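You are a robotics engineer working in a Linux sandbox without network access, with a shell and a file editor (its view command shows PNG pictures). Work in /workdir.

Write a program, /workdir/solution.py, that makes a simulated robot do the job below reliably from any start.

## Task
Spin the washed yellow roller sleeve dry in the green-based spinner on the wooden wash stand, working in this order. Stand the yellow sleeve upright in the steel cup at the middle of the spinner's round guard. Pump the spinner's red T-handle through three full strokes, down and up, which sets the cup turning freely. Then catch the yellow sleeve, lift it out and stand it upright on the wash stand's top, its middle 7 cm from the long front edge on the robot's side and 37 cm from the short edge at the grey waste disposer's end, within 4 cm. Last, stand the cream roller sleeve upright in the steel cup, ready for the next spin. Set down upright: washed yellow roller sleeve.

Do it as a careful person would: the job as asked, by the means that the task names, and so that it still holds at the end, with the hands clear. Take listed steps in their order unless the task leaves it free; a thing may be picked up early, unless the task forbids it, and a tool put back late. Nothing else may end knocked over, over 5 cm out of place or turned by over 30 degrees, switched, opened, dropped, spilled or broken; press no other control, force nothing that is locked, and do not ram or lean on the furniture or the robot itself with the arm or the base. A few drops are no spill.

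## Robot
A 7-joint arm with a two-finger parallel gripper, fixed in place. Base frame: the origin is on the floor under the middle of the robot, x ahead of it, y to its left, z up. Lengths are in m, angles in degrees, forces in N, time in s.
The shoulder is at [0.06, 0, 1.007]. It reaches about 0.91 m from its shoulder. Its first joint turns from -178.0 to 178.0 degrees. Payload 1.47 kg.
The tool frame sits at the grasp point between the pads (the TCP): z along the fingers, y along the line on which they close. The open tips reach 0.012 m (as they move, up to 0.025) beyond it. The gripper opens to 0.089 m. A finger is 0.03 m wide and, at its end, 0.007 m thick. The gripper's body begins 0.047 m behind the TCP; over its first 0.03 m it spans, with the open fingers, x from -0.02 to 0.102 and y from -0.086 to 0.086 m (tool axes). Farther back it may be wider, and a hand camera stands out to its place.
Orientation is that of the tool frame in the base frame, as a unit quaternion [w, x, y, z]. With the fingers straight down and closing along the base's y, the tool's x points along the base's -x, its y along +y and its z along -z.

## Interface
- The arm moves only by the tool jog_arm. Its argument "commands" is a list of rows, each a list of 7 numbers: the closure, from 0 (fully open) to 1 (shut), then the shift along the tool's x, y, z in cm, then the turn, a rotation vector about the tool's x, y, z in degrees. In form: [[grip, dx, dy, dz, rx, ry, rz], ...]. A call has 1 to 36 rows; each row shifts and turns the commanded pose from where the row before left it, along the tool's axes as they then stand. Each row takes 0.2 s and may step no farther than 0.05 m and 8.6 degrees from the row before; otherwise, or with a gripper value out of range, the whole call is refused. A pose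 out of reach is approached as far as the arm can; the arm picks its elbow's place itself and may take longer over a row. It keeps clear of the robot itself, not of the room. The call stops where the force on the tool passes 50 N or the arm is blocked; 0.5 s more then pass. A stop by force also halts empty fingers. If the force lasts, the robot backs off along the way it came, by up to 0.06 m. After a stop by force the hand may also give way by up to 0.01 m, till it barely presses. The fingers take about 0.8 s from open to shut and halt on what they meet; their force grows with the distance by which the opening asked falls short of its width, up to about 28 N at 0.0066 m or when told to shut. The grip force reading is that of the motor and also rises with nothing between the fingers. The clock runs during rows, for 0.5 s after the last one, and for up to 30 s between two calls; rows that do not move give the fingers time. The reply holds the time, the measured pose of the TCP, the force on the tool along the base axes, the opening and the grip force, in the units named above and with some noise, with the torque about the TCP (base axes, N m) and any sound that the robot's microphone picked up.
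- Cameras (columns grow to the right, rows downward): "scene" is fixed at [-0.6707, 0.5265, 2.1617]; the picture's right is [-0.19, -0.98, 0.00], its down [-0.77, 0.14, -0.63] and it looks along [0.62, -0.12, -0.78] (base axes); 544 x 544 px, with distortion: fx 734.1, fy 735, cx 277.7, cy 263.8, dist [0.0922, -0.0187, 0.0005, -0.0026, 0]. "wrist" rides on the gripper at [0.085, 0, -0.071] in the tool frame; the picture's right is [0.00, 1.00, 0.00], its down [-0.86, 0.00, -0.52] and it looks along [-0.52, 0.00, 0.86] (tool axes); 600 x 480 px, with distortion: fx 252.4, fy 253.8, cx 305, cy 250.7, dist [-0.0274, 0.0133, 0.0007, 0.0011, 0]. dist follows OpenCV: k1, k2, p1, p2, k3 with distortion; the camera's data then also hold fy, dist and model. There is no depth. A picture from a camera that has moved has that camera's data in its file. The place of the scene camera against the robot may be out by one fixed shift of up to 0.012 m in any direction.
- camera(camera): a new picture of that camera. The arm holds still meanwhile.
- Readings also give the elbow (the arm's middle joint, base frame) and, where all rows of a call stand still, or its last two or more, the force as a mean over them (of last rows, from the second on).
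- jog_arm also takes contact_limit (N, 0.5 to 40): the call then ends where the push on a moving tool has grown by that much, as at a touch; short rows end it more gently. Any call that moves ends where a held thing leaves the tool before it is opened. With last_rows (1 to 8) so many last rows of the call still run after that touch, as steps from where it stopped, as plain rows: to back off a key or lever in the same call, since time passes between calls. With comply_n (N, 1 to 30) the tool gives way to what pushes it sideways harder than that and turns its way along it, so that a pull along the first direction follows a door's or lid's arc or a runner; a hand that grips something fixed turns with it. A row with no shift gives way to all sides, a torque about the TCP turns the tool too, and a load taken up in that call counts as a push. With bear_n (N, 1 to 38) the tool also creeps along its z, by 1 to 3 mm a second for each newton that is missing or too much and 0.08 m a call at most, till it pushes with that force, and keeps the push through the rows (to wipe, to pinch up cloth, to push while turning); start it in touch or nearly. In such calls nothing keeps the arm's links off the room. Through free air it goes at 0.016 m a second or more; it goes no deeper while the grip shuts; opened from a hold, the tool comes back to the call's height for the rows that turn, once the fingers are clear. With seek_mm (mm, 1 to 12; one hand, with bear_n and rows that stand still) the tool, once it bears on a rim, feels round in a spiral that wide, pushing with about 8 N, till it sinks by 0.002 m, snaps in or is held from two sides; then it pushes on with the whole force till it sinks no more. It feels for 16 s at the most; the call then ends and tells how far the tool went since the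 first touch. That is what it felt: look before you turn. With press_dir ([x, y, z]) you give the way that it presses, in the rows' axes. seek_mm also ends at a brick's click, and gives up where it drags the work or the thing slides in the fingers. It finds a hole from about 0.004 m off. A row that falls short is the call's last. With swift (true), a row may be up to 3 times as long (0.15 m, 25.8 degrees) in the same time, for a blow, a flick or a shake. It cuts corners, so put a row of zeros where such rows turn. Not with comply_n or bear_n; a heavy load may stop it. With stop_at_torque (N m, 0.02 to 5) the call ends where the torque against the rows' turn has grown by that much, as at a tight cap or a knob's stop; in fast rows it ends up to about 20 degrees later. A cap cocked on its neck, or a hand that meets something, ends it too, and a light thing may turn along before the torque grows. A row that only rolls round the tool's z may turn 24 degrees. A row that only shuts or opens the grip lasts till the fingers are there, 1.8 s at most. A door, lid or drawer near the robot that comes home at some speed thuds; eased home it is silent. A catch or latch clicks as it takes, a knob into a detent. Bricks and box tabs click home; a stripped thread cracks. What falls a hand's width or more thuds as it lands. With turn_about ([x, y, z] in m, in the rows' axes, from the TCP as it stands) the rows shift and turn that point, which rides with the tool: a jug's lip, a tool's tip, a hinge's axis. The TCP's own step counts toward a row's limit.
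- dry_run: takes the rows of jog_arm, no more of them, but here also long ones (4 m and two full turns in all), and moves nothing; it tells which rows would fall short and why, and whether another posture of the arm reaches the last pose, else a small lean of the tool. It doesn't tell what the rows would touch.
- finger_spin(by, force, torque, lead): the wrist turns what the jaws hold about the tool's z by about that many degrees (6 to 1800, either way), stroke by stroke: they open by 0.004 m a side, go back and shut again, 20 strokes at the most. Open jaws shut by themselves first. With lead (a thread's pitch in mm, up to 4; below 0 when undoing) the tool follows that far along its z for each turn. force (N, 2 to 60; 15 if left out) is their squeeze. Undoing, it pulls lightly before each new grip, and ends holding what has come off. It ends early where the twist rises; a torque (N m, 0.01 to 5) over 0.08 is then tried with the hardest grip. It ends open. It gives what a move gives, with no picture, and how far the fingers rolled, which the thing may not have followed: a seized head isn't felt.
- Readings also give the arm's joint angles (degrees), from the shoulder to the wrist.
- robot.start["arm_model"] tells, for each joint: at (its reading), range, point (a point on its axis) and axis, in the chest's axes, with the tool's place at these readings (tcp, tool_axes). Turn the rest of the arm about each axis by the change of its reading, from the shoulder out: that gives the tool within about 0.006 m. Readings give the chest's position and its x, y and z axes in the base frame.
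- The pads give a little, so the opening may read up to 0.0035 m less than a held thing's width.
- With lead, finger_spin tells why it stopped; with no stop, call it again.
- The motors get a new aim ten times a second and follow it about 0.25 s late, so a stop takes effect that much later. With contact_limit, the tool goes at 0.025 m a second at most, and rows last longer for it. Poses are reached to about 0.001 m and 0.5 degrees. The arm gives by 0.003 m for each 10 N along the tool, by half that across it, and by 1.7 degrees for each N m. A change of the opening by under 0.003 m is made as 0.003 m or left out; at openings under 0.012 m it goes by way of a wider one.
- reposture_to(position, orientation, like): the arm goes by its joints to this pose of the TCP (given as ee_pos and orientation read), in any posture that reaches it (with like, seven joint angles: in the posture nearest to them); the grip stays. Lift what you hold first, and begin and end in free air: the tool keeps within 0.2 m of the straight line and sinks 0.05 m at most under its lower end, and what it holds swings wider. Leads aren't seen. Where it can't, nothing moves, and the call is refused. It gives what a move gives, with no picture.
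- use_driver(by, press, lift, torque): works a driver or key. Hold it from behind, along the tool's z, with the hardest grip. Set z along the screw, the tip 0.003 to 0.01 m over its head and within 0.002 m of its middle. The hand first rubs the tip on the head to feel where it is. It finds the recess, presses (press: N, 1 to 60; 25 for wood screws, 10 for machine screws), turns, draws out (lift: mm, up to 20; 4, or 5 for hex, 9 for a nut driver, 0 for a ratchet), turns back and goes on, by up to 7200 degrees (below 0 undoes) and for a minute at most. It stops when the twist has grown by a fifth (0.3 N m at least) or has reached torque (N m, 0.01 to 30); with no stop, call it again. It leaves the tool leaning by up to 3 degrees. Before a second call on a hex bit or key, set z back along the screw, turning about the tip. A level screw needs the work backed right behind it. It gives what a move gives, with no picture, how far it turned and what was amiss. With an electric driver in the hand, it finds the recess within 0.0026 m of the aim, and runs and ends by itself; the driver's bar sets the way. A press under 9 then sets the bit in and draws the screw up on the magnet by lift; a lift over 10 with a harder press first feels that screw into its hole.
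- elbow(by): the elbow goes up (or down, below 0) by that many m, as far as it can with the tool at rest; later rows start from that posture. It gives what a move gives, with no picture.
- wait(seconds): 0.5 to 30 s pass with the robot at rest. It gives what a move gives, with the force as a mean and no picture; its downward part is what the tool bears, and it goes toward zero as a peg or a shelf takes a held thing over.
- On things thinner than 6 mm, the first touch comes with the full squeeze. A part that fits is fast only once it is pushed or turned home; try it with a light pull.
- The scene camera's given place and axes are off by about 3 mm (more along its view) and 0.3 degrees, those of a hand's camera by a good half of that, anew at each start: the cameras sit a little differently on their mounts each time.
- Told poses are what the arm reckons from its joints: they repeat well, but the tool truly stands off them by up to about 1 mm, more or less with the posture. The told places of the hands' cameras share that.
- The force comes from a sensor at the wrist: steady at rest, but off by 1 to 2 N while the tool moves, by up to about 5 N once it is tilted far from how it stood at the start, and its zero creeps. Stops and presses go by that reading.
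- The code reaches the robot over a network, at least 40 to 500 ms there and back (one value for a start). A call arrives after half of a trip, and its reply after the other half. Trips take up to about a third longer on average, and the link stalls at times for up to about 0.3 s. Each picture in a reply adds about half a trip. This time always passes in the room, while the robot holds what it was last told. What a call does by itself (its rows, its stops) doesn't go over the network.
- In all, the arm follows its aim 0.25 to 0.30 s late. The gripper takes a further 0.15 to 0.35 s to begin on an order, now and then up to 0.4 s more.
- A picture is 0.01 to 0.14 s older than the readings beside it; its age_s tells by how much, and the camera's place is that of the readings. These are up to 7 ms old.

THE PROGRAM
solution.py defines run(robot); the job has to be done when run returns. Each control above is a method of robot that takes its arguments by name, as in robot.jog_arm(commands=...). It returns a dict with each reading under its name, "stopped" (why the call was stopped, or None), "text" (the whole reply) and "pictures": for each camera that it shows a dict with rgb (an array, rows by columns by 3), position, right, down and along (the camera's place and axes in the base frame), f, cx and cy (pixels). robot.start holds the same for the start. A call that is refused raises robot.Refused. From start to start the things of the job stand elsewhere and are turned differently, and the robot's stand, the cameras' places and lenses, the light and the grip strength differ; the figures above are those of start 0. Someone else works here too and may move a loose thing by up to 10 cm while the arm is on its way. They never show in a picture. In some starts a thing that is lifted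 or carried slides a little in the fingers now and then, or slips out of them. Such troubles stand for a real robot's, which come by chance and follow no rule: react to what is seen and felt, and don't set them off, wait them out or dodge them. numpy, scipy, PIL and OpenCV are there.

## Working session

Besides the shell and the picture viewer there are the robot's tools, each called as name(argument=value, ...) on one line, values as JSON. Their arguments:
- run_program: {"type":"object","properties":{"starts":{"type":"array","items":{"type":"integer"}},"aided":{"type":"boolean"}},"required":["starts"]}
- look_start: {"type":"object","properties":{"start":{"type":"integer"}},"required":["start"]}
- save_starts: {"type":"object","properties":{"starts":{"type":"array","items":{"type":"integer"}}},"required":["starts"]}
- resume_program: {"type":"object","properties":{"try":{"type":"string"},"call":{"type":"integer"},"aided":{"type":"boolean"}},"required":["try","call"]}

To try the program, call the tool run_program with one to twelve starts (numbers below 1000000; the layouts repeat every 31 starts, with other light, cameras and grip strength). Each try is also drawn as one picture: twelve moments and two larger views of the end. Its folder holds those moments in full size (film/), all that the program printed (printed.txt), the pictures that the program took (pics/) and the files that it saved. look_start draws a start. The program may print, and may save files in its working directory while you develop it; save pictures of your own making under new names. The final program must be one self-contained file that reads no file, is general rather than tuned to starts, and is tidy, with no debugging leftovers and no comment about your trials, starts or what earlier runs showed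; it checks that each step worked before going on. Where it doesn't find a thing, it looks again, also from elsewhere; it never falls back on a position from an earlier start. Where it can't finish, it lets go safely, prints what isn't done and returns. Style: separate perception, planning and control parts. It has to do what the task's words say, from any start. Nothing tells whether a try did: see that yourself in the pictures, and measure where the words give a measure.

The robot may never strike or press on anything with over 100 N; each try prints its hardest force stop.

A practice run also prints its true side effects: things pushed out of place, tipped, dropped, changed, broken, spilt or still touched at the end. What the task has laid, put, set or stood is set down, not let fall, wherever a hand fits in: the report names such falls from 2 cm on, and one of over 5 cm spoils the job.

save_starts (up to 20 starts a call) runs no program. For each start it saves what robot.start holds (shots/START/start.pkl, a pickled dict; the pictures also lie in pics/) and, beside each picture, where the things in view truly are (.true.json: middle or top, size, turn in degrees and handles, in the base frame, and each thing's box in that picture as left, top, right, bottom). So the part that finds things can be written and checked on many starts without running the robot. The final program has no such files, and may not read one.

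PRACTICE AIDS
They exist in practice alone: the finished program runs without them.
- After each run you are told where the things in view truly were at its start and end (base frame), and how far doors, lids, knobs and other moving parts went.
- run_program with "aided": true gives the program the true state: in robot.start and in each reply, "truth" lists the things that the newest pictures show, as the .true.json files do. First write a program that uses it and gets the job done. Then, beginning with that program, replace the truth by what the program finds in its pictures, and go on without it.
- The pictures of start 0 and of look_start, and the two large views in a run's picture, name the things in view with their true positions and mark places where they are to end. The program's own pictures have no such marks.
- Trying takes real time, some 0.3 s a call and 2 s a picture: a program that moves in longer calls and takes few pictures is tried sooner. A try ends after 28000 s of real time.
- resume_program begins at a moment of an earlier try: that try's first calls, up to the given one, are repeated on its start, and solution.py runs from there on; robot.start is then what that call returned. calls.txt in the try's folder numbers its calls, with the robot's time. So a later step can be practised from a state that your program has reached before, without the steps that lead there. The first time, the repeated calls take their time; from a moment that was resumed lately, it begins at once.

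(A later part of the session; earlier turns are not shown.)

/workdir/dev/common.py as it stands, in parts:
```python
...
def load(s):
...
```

```bash
cd /workdir; ls; ls dev runs shots | head -120
```

```text
dev
pics
runs
shots
solution.py
start0
dev:
an1.py
armviz.py
common.py
e1.py
e2.py
e3.py
exp_base.py
hand.py
kin.py
m_scene_0.png
m_scene_12.png
m_scene_24.png
m_wrist_0.png
m_wrist_12.png
m_wrist_24.png
mk.sh
mont.py
o.png
pics.py
plan0.py
rect.py
study.py
t1.py
t2.py
tab.py
tri.py
wire.py

runs:
002_start1
004_start1
005_start1
006_start1
007_start1
008_start1
009_start1
010_start1
011_start1
012_start1

shots:
0
1
10
11
12
13
14
15
16
17
18
19
2
20
21
22
23
24
25
26
27
28
29
3
30
31
32
33
34
35
36
37
38
39
4
5
6
7
8
9
```

```bash
cd /workdir/dev; cat common.py kin.py plan0.py
```

```text
import json,pickle,numpy as np,cv2
def load(s):
    d=pickle.load(open(f'/workdir/shots/{s}/start.pkl','rb'))
    th={}
    for c in ('scene','wrist'):
        for t in json.load(open(f'/workdir/shots/{s}/pics/000_{c}.true.json'))['things']:
            th[t['name']]=t
    yawd=th['wash stand top']['yaw'] if 'wash stand top' in th else th['roller spinner cup']['yaw']
    yaw=np.radians(yawd)
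    R=np.array([[np.cos(yaw),-np.sin(yaw),0],[np.sin(yaw),np.cos(yaw),0],[0,0,1]])
    if 'wash stand top' in th: c=np.array(th['wash stand top']['top'])
    else: c=np.array(th['roller spinner plunger']['centre'])-R@[-0.1,-0.02,0.222]
    c=c.copy(); c[2]=0
    return d,th,R,c
def proj(p,P):
    P=np.asarray(P,float); q=P-p['position']
    x=q@p['right'];y=q@p['down'];z=q@p['along']
    x=x/z;y=y/z;r2=x*x+y*y;k1,k2,p1,p2,k3=p['dist']
    g=1+k1*r2+k2*r2*r2+k3*r2**3
    xd=x*g+2*p1*x*y+p2*(r2+2*x*x); yd=y*g+p1*(r2+2*y*y)+2*p2*x*y
    return np.stack([p['f']*xd+p['cx'],p['fy']*yd+p['cy']],-1)
def ray(p,uv):
    K=np.array([[p['f'],0,p['cx']],[0,p['fy'],p['cy']],[0,0,1]])
    n=cv2.undistortPoints(np.asarray(uv,float).reshape(-1,1,2),K,np.array(p['dist'],float)).reshape(-1,2)
    d=n[:,:1]*p['right']+n[:,1:]*p['down']+p['along']
    return d/np.linalg.norm(d,axis=1,keepdims=True)
import numpy as np
from scipy.spatial.transform import Rotation as Rot
def rot_of(q): return Rot.from_quat([q[1],q[2],q[3],q[0]]).as_matrix()
def quat_of(R):
    x,y,z,w=Rot.from_matrix(R).as_quat(); return [float(w),float(x),float(y),float(z)]
def skew(a): return np.array([[0,-a[2],a[1]],[a[2],0,-a[0]],[-a[1],a[0],0]])
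class Arm:
    def __init__(s,start):
        m=start['arm_model']; chest=np.array(start['chest position']); A=np.array(start['chest axes']).T
        s.at=np.radians(m['at']); s.lim=np.radians(m['range'])
        s.pt=np.array(m['point'])@A.T+chest; s.ax=np.array(m['axis'])@A.T; s.ax/=np.linalg.norm(s.ax,axis=1)[:,None]
        s.tcp=A@m['tcp']+chest; s.R=Rot.from_matrix(A@np.array(m['tool_axes']).T).as_matrix()
        s.K=np.array([skew(a) for a in s.ax]); s.K2=s.K@s.K
    def chain(s,q):
        q=np.atleast_2d(q); d=q-s.at; n=len(q)
        R=np.tile(np.eye(3),(n,1,1)); t=np.zeros((n,3)); Rs=[];ts=[]
        for i in range(7):
            Ri=np.eye(3)+np.sin(d[:,i])[:,None,None]*s.K[i]+(1-np.cos(d[:,i]))[:,None,None]*s.K2[i]
            ti=s.pt[i]-Ri@s.pt[i]
            t=t+np.einsum('nij,nj->ni',R,ti); R=R@Ri
            Rs.append(R);ts.append(t)
        return np.stack(Rs,1),np.stack(ts,1)
    def fk(s,q):
        R,t=s.chain(q)
        P=np.einsum('nkij,kj->nki',R,s.pt)+t; A=np.einsum('nkij,kj->nki',R,s.ax)
        p=R[:,6]@s.tcp+t[:,6]; Rt=R[:,6]@s.R
        return p,Rt,P,A
    def jac(s,q):
        p,Rt,P,A=s.fk(q)
        J=np.concatenate([np.cross(A,p[:,None]-P),A],2).transpose(0,2,1)
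        return p,Rt,J
    def ik(s,q,p,R,it=30,margin=0.0):
        q=np.array(np.atleast_2d(q),float)
        for _ in range(it):
            p0,R0,J=s.jac(q)
            e=np.concatenate([p-p0,Rot.from_matrix(R@R0.transpose(0,2,1)).as_rotvec()],1)
            dq=np.einsum('nji,nj->ni',J,np.linalg.solve(J@J.transpose(0,2,1)+1e-4*np.eye(6),e[...,None])[...,0])
            dq*=np.minimum(1,0.4/(np.abs(dq).max(1)+1e-9))[:,None]
            q=np.clip(q+dq,s.lim[:,0]+margin,s.lim[:,1]-margin)
        return q,np.linalg.norm(e*[1,1,1,.2,.2,.2],axis=1)
if __name__=='__main__':
    from common import load
    np.set_printoptions(precision=4,suppress=True)
    a=Arm(load(0)[0])
    p,R,P,A=a.fk(np.zeros(7)); print(p,R,P,A,sep='\n')
    for s in range(1,40,3):
        d=load(s)[0]; p,R,_,_=a.fk(np.radians(d['arm_model']['at'])); print(s,d['joint angles'],p[0]-d['ee_pos'])
LINKS=[(0,(0,0,-.1),(0,0,0),.055),(0,(0,-.075,0),(0,.075,0),.053),
      (1,(0,.07,.03),(0,0,.17),.052),
      (2,(0,0,.17),(.04,-.06,.28),.05),(2,(.0525,-.07,.293),(.0525,.075,.293),.052),
      (3,(.0525,.075,.293),(-.025,.06,.36),.047),(3,(-.025,.06,.36),(-.025,0,.43),.047),
      (4,(-.025,0,.43),(-.025,-.055,.58),.043),(4,(-.025,-.055,.6355),(-.025,.025,.6355),.045),
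      (5,(-.025,0,.6355),(-.101,0,.6355),.047),(5,(-.101,0,.6355),(-.101,0,.73),.041)]
def hand_spheres(gap=0.089):
    g=gap/2;S=[]
    for sy in (-1,1):
        for z in (0.012,-0.003,-0.018):
            for x in (-.009,.009): S.append((x,sy*(g+.004),z,.008))
        S+=[(0,sy*(g+.014),-.04,.018),(0,sy*(g+.02),-.06,.02),(0,sy*.055,-.085,.015)]
    for y in (-.035,-.012,.012,.035): S+=[(0,y,-.069,.023),(0,y*.8,-.095,.03)]
    S+=[(0,-.015,-.125,.037),(0,.015,-.125,.037),(0,0,-.15,.042),(-.04,0,-.095,.02),(-.04,0,-.115,.02),(.088,0,-.083,.021),(.065,0,-.102,.01),(.048,0,-.115,.01)]
    return np.array(S)
def sbox(P,lo,hi):
    d=np.maximum(np.array(lo)-P,P-np.array(hi));return np.linalg.norm(np.maximum(d,0),axis=-1)+np.minimum(d.max(-1),0)
def scyl(P,x,y,r,z0,z1):
    d=np.stack([np.hypot(P[...,0]-x,P[...,1]-y)-r,np.maximum(z0-P[...,2],P[...,2]-z1)],-1);return np.linalg.norm(np.maximum(d,0),axis=-1)+np.minimum(d.max(-1),0)
class World:
    def __init__(s,arm,R,c,sleeves):
        s.arm=arm;s.R=R;s.c=c;s.sleeves=sleeves
        R0,t0=arm.chain(np.zeros(7));L=[];P=[];r=[]
        for l,a,b,rad in LINKS:
            for p in np.linspace(a,b,int(np.linalg.norm(np.subtract(a,b))/0.04)+2)+arm.pt[0]:
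                L.append(l);P.append(R0[0,l].T@(p-t0[0,l]));r.append(rad)
        for x,y,z,rad in hand_spheres():
            L.append(6);P.append(arm.tcp+arm.R@[x,y,z]);r.append(rad)
        s.L=np.array(L);s.P=np.array(P);s.r=np.array(r)
        s.pairs=np.array([(i,j) for i in range(len(L)) for j in range(len(L)) if (L[i]<=1 and L[j]>=4) or (L[i]==2 and L[j]>=5) or (L[i]==3 and L[j]==6)])
    def spheres(s,q):
        R,t=s.arm.chain(q);return np.einsum('nkij,kj->nki',R[:,s.L],s.P)+t[:,s.L]
    def room(s,X):
        P=(X-s.c)@s.R
        D=[sbox(P,[-.4,-.2,0],[.4,.2,.92]),sbox(P,[-.355,-.058,1.337],[-.045,.22,1.8]),sbox(P,[-.285,-.08,1.38],[-.235,0,1.43]),scyl(P,-.25,-.02,.093,.9,1.05),sbox(P,[-.113,-.066,1.13],[-.087,.026,1.156]),
           scyl(P,.24,-.02,.1,.9,1.18),0.21-P[...,1],0.40-P[...,0],sbox(P,[-1.2,-.45,0],[-.46,.2,.92])]
        D+=[scyl(P,x,y,.03,.9,1.128) for x,y in s.sleeves]
        return np.min(D,0)
    def clear(s,q):
        X=s.spheres(q)
        room=(s.room(X)-s.r).min(1)
        mov=s.L>=2
        own=(np.min([scyl(X,-.11,.175,.035,.7,1.55),sbox(X,[-.14,.07,1.48],[-.02,.28,1.6]),sbox(X,[-.16,-.13,0],[.165,.235,.745]),scyl(X,.06,0,.055,.7,.95)],0)-s.r)[:,mov].min(1)
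        i,j=s.pairs.T
        own=np.minimum(own,(np.linalg.norm(X[:,i]-X[:,j],axis=-1)-s.r[i]-s.r[j]).min(1))
        return room,own
def toolR(th,psi,side=-1):
    th,psi=np.radians([th,psi])
    h=np.array([-np.sin(psi),np.cos(psi),0])
    z=h*np.cos(th)+[0,0,-np.sin(th)]; x=side*(h*np.sin(th)+[0,0,np.cos(th)])
    return np.stack([x,np.cross(z,x),z],1)
def solutions(W,p,R,n=150,seed=0,margin=0.1):
    a=W.arm;rng=np.random.default_rng(seed)
    q,e=a.ik(rng.uniform(a.lim[:,0],a.lim[:,1],(n,7)),p,R,45,margin)
    q=q[e<3e-4]
    if not len(q): return q,np.zeros(0),np.zeros(0)
    return (q,)+W.clear(q)
def rows_to(p0,R0,p1,R1,grip,step=0.03,turn=6):
    n=int(max(1,np.ceil(np.linalg.norm(p1-p0)/step),np.ceil(np.degrees(Rot.from_matrix(R0.T@R1).magnitude())/turn)))
    rv=Rot.from_matrix(R0.T@R1).as_rotvec()/n;rows=[];R=R0
    for i in range(n):
        rows.append([grip]+[float(v) for v in R.T@(p1-p0)/n*100]+[float(v) for v in np.degrees(rv)]);R=R@Rot.from_rotvec(rv).as_matrix()
    return rows
def follow(W,q,poses,step=0.02):
    a=W.arm;out=[q]
    for (p0,R0),(p1,R1) in zip(poses[:-1],poses[1:]):
        rv=Rot.from_matrix(R0.T@R1).as_rotvec();n=int(max(1,np.ceil(np.linalg.norm(p1-p0)/step),np.ceil(np.linalg.norm(rv)/0.07)))
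        for u in np.linspace(0,1,n+1)[1:]:
            q,e=a.ik(q,p0+(p1-p0)*u,R0@Rot.from_rotvec(rv*u).as_matrix(),3);out.append(q)
    return np.stack(out,1)
def best_posture(W,poses,qnow):
    q,r,o=solutions(W,*poses[0],250,margin=0.2);q=q[(r>0)&(o>0.01)]
    Q=follow(W,q,poses);sc=[]
    for path in Q:
        r,o=W.clear(path);m=np.minimum(path-W.arm.lim[:,0],W.arm.lim[:,1]-path).min();j=np.abs(np.diff(path,axis=0)).max()
        X=W.spheres(path);ra=(W.room(X)-W.r)[:,W.L<6].min()
        sc.append((min(ra/0.04,o.min()/0.04,m/0.3,0.25/j,1)-0.03*np.linalg.norm(path[0]-qnow),ra,o.min(),m,j))
    sc=np.array(sc);i=np.argmax(sc[:,0]);print('posture',sc[i],np.round(np.degrees(Q[i,0])),np.round(np.degrees(Q[i,-1])))
    return Q[i,0]
def free(W,a,b):
    r,o=W.clear(np.linspace(a,b,int(np.abs(a-b).max()/0.05)+2));return r.min()>0.02 and o.min()>0.0
def rrt(W,a,b):
    if free(W,a,b): return [a,b]
    rng=np.random.default_rng(0);best=None
    for k in range(1500):
        v=np.clip((a+b)/2+rng.normal(0,0.3+k/1500,7),W.arm.lim[:,0]+.1,W.arm.lim[:,1]-.1)
        L=np.linalg.norm(v-a)+np.linalg.norm(v-b)
        if (best is None or L<best[0]) and free(W,v,v) and free(W,a,v) and free(W,v,b): best=(L,v)
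        if best and k>200: break
    return [a,best[1],b]
```

```bash
cd /workdir/dev; cat exp_base.py wire.py mont.py pics.py mk.sh; cat e3.py
```

```text
import pickle
np.set_printoptions(precision=4,suppress=True,linewidth=170)
class B:
    def __init__(s,robot):
        s.robot=robot;s.last=robot.start;s.arm=Arm(robot.start);s.grip=0.0;s.log=[];s.pics=[]
        s.th={}
        s.truth(robot.start)
        th=s.th;yaw=np.radians(th['wash stand top']['yaw'] if 'wash stand top' in th else th['roller spinner cup']['yaw'])
        s.R=Rot.from_euler('z',yaw).as_matrix()
        s.c=np.array(th['wash stand top']['top']) if 'wash stand top' in th else np.array(th['roller spinner plunger']['centre'])-s.R@[-.1,-.02,0]
        s.c[2]=0
        s.sl=[(s.R.T@(np.array(th[n]['centre'])-s.c))[:2] for n in ('washed roller sleeve','roller sleeve')]
        s.W=World(s.arm,s.R,s.c,s.sl)
    def truth(s,r):
        t=r.get('truth') or []
        if isinstance(t,dict): t=t.get('things',[])
        for x in t: s.th[x['name']]=x
    @property
    def q(s): return np.radians(s.last['joint angles'])
    @property
    def p(s): return np.array(s.last['ee_pos'])
    @property
    def Rt(s): return rot_of(s.last['orientation'])
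    def note(s,r,tag):
        s.last=r;s.truth(r)
        s.log.append((tag,{k:v for k,v in r.items() if k!='pictures'}))
        print(tag,'t',r['clock'],'p',s.R.T@(s.p-s.c),'q',r['joint angles'],'F',r['force'],'T',r['wrist_torque'],'gap',r['finger_gap'],r['finger_force'],r['stopped'],list(r.get('pictures') or {}),np.ravel(s.W.clear(s.q)))
        return r
    def jog(s,P,R,tag='jog',step=0.03,**kw):
        rows=rows_to(s.p,s.Rt,s.R@P+s.c,s.R@R,s.grip,step)
        return s.note(s.robot.jog_arm(commands=rows,**kw),tag)
    def hold(s,grip,n=6,tag='grip'):
        s.grip=grip
        return s.note(s.robot.jog_arm(commands=[[grip,0,0,0,0,0,0]]*n),tag)
    def repo(s,P,R,like=None):
        p=s.R@P+s.c;Rb=s.R@R
        if like is None:
            q,r,o=solutions(s.W,p,Rb,300,margin=0.3)
            best=None
            for i in np.argsort(np.linalg.norm(q-s.q,axis=1)):
                path=np.linspace(s.q,q[i],30);r,o=s.W.clear(path)
                if r.min()>0.03 and o.min()>0.01: best=q[i];break
        else: best=s.arm.ik(np.radians(like),p,Rb)[0][0]
        print('like',np.round(np.degrees(best),1))
        r=s.note(s.robot.reposture_to(position=[float(v) for v in p],orientation=quat_of(Rb),like=[float(v) for v in np.degrees(best)]),'repo')
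        return r
    def pic(s,cam='wrist'):
        r=s.robot.camera(camera=cam);s.truth(r);s.pics.append((r['pictures'][cam],{k:v for k,v in s.last.items() if k!='pictures'}));return r
    def save(s): pickle.dump(dict(log=s.log,pics=s.pics,R=s.R,c=s.c,start={k:v for k,v in s.robot.start.items() if k!='pictures'}),open('exp.pkl','wb'))
    def goto(s,poses):
        poses=[(s.R@P+s.c,s.R@R) for P,R in poses]
        q=best_posture(s.W,poses,s.q);path=rrt(s.W,s.q,q)
        for a,b in zip(path[:-1],path[1:]):
            for qq in np.linspace(a,b,int(np.abs(a-b).max()/0.35)+2)[1:]:
                p,R,_,_=s.arm.fk(qq)
                r=s.robot.reposture_to(position=[float(v) for v in p[0]],orientation=quat_of(R[0]),like=[float(v) for v in np.degrees(qq)])
                s.last=r;print('repo',r['clock'],np.round(np.degrees(s.q-qq),1))
        s.hold(s.grip,2,'settle')
    def go(s,P,R,tag='go',step=0.03,**kw):
        rows=rows_to(s.p,s.Rt,s.R@np.array(P)+s.c,s.R@R,s.grip,step)+[[s.grip,0,0,0,0,0,0]]*(0 if kw else 2)
        return s.note(s.robot.jog_arm(commands=rows,**kw),tag)
    def show(s,*names):
        for n in names: print('   ',n,{k:(s.R.T@(np.array(v)-s.c) if k=='centre' else v) for k,v in s.th.get(n,{}).items() if k in('centre','yaw','tilt','now')})
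from common import *
from mont import mont
import sys
def circ(cx,cy,z,r,n=48):
    a=np.linspace(0,2*np.pi,n+1);return np.stack([cx+r*np.cos(a),cy+r*np.sin(a),0*a+z],1)
def box(x0,x1,y0,y1,z0,z1):
    L=[]
    for z in (z0,z1): L.append(np.array([[x0,y0,z],[x1,y0,z],[x1,y1,z],[x0,y1,z],[x0,y0,z]]))
    for x in (x0,x1):
        for y in (y0,y1): L.append(np.array([[x,y,z0],[x,y,z1]]))
    return L
def circy(x,y,z,r,n=24):
    a=np.linspace(0,2*np.pi,n+1);return np.stack([x+r*np.cos(a),y+0*a,z+r*np.sin(a)],1)
def model():
    M=box(-.4,.4,-.2,.2,.875,.9)
    M+=box(-.355,-.055,-.125,.105,.9,.935)
    M+=[circ(-.25,-.02,1.035,.092),circ(-.25,-.02,.935,.092),circ(-.25,-.02,1.015,.036),circ(-.25,-.02,.952,.036)]
    M+=[circy(-.1,-.065,1.143,.0125),circy(-.1,.025,1.143,.0125)]
    M+=box(-.37,-.03,-.055,.21,1.34,1.76)
    M+=[circ(.24,-.02,1.16,.075),circ(.24,-.02,1.07,.09),circ(.24,-.02,.97,.09)]+box(.14,.34,-.12,.08,.9,.906)
    return M
def draw(p,R,c,M,sc=2,col=(0,255,255)):
    im=cv2.resize(p['rgb'][:,:,::-1],None,fx=sc,fy=sc,interpolation=cv2.INTER_CUBIC)
    for L in M:
        L=np.concatenate([np.linspace(a,b,6) for a,b in zip(L[:-1],L[1:])])
        P=L@R.T+c
        q=(P-p['position']); z=q@p['along']
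        ok=(z>0.02)&(np.linalg.norm(q,axis=1)<z*2.2)
        uv=(proj(p,P)+0.5)*sc-0.5
        for i in range(len(uv)-1):
            if ok[i] and ok[i+1]: cv2.line(im,tuple((uv[i]*16).astype(int)),tuple((uv[i+1]*16).astype(int)),col,1,cv2.LINE_AA,4)
    return im
if __name__=='__main__':
    ims=[]
    for s in map(int,sys.argv[1:]):
        d,th,R,c=load(s)
        ims.append(draw(d['pictures']['scene'],R,c,model(),1.7))
    cv2.imwrite('o.png',mont(ims,2))
import sys,pickle,numpy as np,cv2
def mont(ims,cols,scale=1.0):
    ims=[cv2.resize(i,None,fx=scale,fy=scale,interpolation=cv2.INTER_AREA if scale<1 else cv2.INTER_CUBIC) for i in ims]
    h=max(i.shape[0] for i in ims); w=max(i.shape[1] for i in ims)
    rows=(len(ims)+cols-1)//cols
    o=np.zeros((rows*h,cols*w,3),np.uint8)
    for k,i in enumerate(ims):
        o[k//cols*h:k//cols*h+i.shape[0],k%cols*w:k%cols*w+i.shape[1]]=i
    return o
if __name__=='__main__':
    for cam in ('scene','wrist'):
        for b in range(0,36,12):
            ims=[]
            for s in range(b,b+12):
                im=pickle.load(open(f'shots/{s}/start.pkl','rb'))['pictures'][cam]['rgb'][:,:,::-1].copy()
                cv2.putText(im,str(s),(5,25),0,0.9,(0,255,255),2)
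                ims.append(im)
            cv2.imwrite(f'dev/m_{cam}_{b}.png',mont(ims,4,0.85))
import sys,glob,cv2
from mont import mont
fs=sorted(glob.glob(sys.argv[1]+'/pics/*.png'))
sel=sys.argv[2].split(',') if len(sys.argv)>2 and sys.argv[2]!='all' else None
sc=float(sys.argv[3]) if len(sys.argv)>3 else 1
cols=int(sys.argv[4]) if len(sys.argv)>4 else 3
ims=[]
for k,f in enumerate(fs):
    n=f.split('/')[-1][:-4]
    if sel is None and k<2: continue
    if sel and n not in sel and str(int(n[:3])) not in sel: continue
    im=cv2.imread(f)
    if 'wrist' in n: im=im[::-1,::-1].copy()
    cv2.putText(im,n,(5,22),0,0.7,(0,255,255),2);ims.append(im)
cv2.imwrite('/workdir/dev/o.png',mont(ims,cols,sc))
#!/bin/bash
cd /workdir/dev; (sed '/^if __name__/,$d' kin.py; cat plan0.py exp_base.py $1) > ../solution.py
def run(robot):
    b=B(robot);rng=np.random.default_rng(1);a=b.arm;rec=[]
    def attempt(qq):
        q0=b.q;p,R,_,_=a.fk(qq);t0=b.last['clock']
        path=np.linspace(q0,qq,20);P=a.fk(path)[0];r,o=b.W.clear(path)
        sink=min(P[0,2],P[-1,2])-P[:,2].min();dev=np.linalg.norm(P-np.linspace(P[0],P[-1],20),axis=1).max()
        try:
            res=robot.reposture_to(position=[float(v) for v in p[0]],orientation=quat_of(R[0]),like=[float(v) for v in np.degrees(qq)]);b.last=res
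            out='ok dt %.1f err %s'%(res['clock']-t0,np.round(np.degrees(b.q-qq)))
        except robot.Refused as e: out='REFUSED '+str(e)[:25]
        print('step %3.0f sink %.2f dev %.2f room %.2f own %.2f'%(np.degrees(np.abs(qq-q0).max()),sink,dev,r.min(),o.min()),np.round(np.degrees(qq)),out)
    for q in ([38,14,39,50,9,111,-99],[22,25,79,67,19,78,-72],[32,18,53,56,13,100,-90],[27,22,66,61,16,89,-81],[22,25,79,67,19,78,-72],[5,37,119,83,28,45,-44]): attempt(np.radians(q))
    n=0
    while n<45:
        sc=rng.choice([0.1,0.3,0.6,1.0]);qq=np.clip(b.q+rng.normal(0,sc,7),a.lim[:,0]+.2,a.lim[:,1]-.2)
        path=np.linspace(b.q,qq,30);r,o=b.W.clear(path);P=a.fk(path)[0]
        if r.min()<0.06 or o.min()<0.0 or P[:,2].min()<1.05 or P[-1,2]>1.5 or np.linalg.norm(P[-1]-[.25,.25,1.25])>0.3: continue
        n+=1;attempt(qq)
```

```bash
cd /workdir/dev; ls ../runs/005_start1/pics ../runs/009_start1/pics; python pics.py ../runs/005_start1 all 0.8 3; python -c "
import pickle
d=pickle.load(open('/workdir/shots/0/start.pkl','rb'))
for k,v in d.items():
    if k!='pictures': print(k,repr(v)[:600])
for k,v in d['pictures'].items(): print(k,{a:(b if a!='rgb' else b.shape) for a,b in v.items()})
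"
```

```text
../runs/005_start1/pics:
000_scene.json
000_scene.png
000_wrist.json
000_wrist.png
002_wrist.json
002_wrist.png
004_wrist.json
004_wrist.png
007_wrist.json
007_wrist.png
009_wrist.json
009_wrist.png
011_wrist.json
011_wrist.png
014_wrist.json
014_wrist.png
016_wrist.json
016_wrist.png
018_wrist.json
018_wrist.png
021_wrist.json
021_wrist.png
023_wrist.json
023_wrist.png

../runs/009_start1/pics:
000_scene.json
000_scene.png
000_wrist.json
000_wrist.png
032_wrist.json
032_wrist.png
034_wrist.json
034_wrist.png
043_wrist.json
043_wrist.png
047_wrist.json
047_wrist.png
051_wrist.json
051_wrist.png
069_wrist.json
069_wrist.png
073_wrist.json
073_wrist.png
075_wrist.json
075_wrist.png
078_wrist.json
078_wrist.png
080_wrist.json
080_wrist.png
082_wrist.json
082_wrist.png
084_wrist.json
084_wrist.png
087_wrist.json
087_wrist.png
089_wrist.json
089_wrist.png
092_wrist.json
092_wrist.png
094_wrist.json
094_wrist.png
096_wrist.json
096_wrist.png
099_wrist.json
099_wrist.png
102_wrist.json
102_wrist.png
109_wrist.json
109_wrist.png
111_wrist.json
111_wrist.png
113_wrist.json
113_wrist.png
115_wrist.json
115_wrist.png
118_wrist.json
118_wrist.png
120_wrist.json
120_wrist.png
123_wrist.json
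123_wrist.png
125_wrist.json
125_wrist.png
stopped None
text 'clock: 0.0\nee_pos: [0.2696, 0.1722, 1.3725]\norientation: [-0.001, -0.001, 1.0, -0.001]\nforce: [0.0, 0.0, 0.0]\nwrist_torque: [0.0, 0.0, 0.0]\nfinger_gap: 0.0888\nfinger_force: 0.0\njoint angles: [44.3, -0.8, -4.8, 38.4, -0.1, 142.5, -140.6]\nelbow: [0.097, 0.031, 1.301]\nchest position: [0.0, -0.0, 1.007]\nchest axes: [[1.0, 0.0004, 0.0], [-0.0004, 1.0, 0.0], [0.0, 0.0, 1.0]]'
clock 0.0
ee_pos [0.2696, 0.1722, 1.3725]
orientation [-0.001, -0.001, 1.0, -0.001]
force [0.0, 0.0, 0.0]
wrist_torque [0.0, 0.0, 0.0]
finger_gap 0.0888
finger_force 0.0
joint angles [44.3, -0.8, -4.8, 38.4, -0.1, 142.5, -140.6]
elbow [0.097, 0.031, 1.301]
chest position [0.0, -0.0, 1.007]
chest axes [[1.0, 0.0004, 0.0], [-0.0004, 1.0, 0.0], [0.0, 0.0, 1.0]]
arm_model {'at': [44.35, -0.82, -4.77, 38.38, -0.13, 142.51, -140.57], 'range': [[-175.0, 175.0], [-116.0, 118.0], [-175.0, 175.0], [-3.0, 181.0], [-175.0, 175.0], [-95.0, 178.0], [-175.0, 175.0]], 'point': [[0.06, 0.0, 0.0], [0.06, 0.0, 0.0], [0.057, -0.0029, 0.293], [0.0975, 0.0305, 0.2937], [0.2113, 0.1241, 0.6124], [0.2113, 0.1241, 0.6124], [0.2699, 0.1723, 0.5153]], 'axis': [[0.0, 0.0, 1.0], [-0.699, 0.7151, 0.0], [-0.0102, -0.01, 0.9999], [-0.6371, 0.7708, 0.0012], [0.4706, 0.3877, 0.7926], [-0.6357, 0.772, -0.0002], [-0.001, -0.0011, -1.0]], 'slides': [False, False, False, False, False, False, Fa
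scene {'position': array([-0.6707,  0.5265,  2.1617]), 'right': array([-0.1855, -0.9826,  0.    ]), 'down': array([-0.7661,  0.1447, -0.6262]), 'along': array([ 0.6154, -0.1162, -0.7796]), 'f': 734.1, 'cx': 277.7, 'cy': 263.8, 'fy': 735.0, 'dist': array([ 0.0922, -0.0187,  0.0005, -0.0026,  0.    ]), 'model': 'radial', 'age_s': 0.025, 'rgb': (544, 544, 3)}
wrist {'position': array([0.1857, 0.1728, 1.4428]), 'right': array([1.1e-03, 1.0e+00, 1.0e-04]), 'down': array([ 0.8567, -0.0011,  0.5158]), 'along': array([ 5.158e-01, -5.000e-04, -8.567e-01]), 'f': 252.4, 'cx': 305.0, 'cy': 250.7, 'fy': 253.8, 'dist': array([-0.0274,  0.0133,  0.0007,  0.0011,  0.    ]), 'model': 'radial', 'age_s': 0.043, 'rgb': (480, 600, 3)}
```

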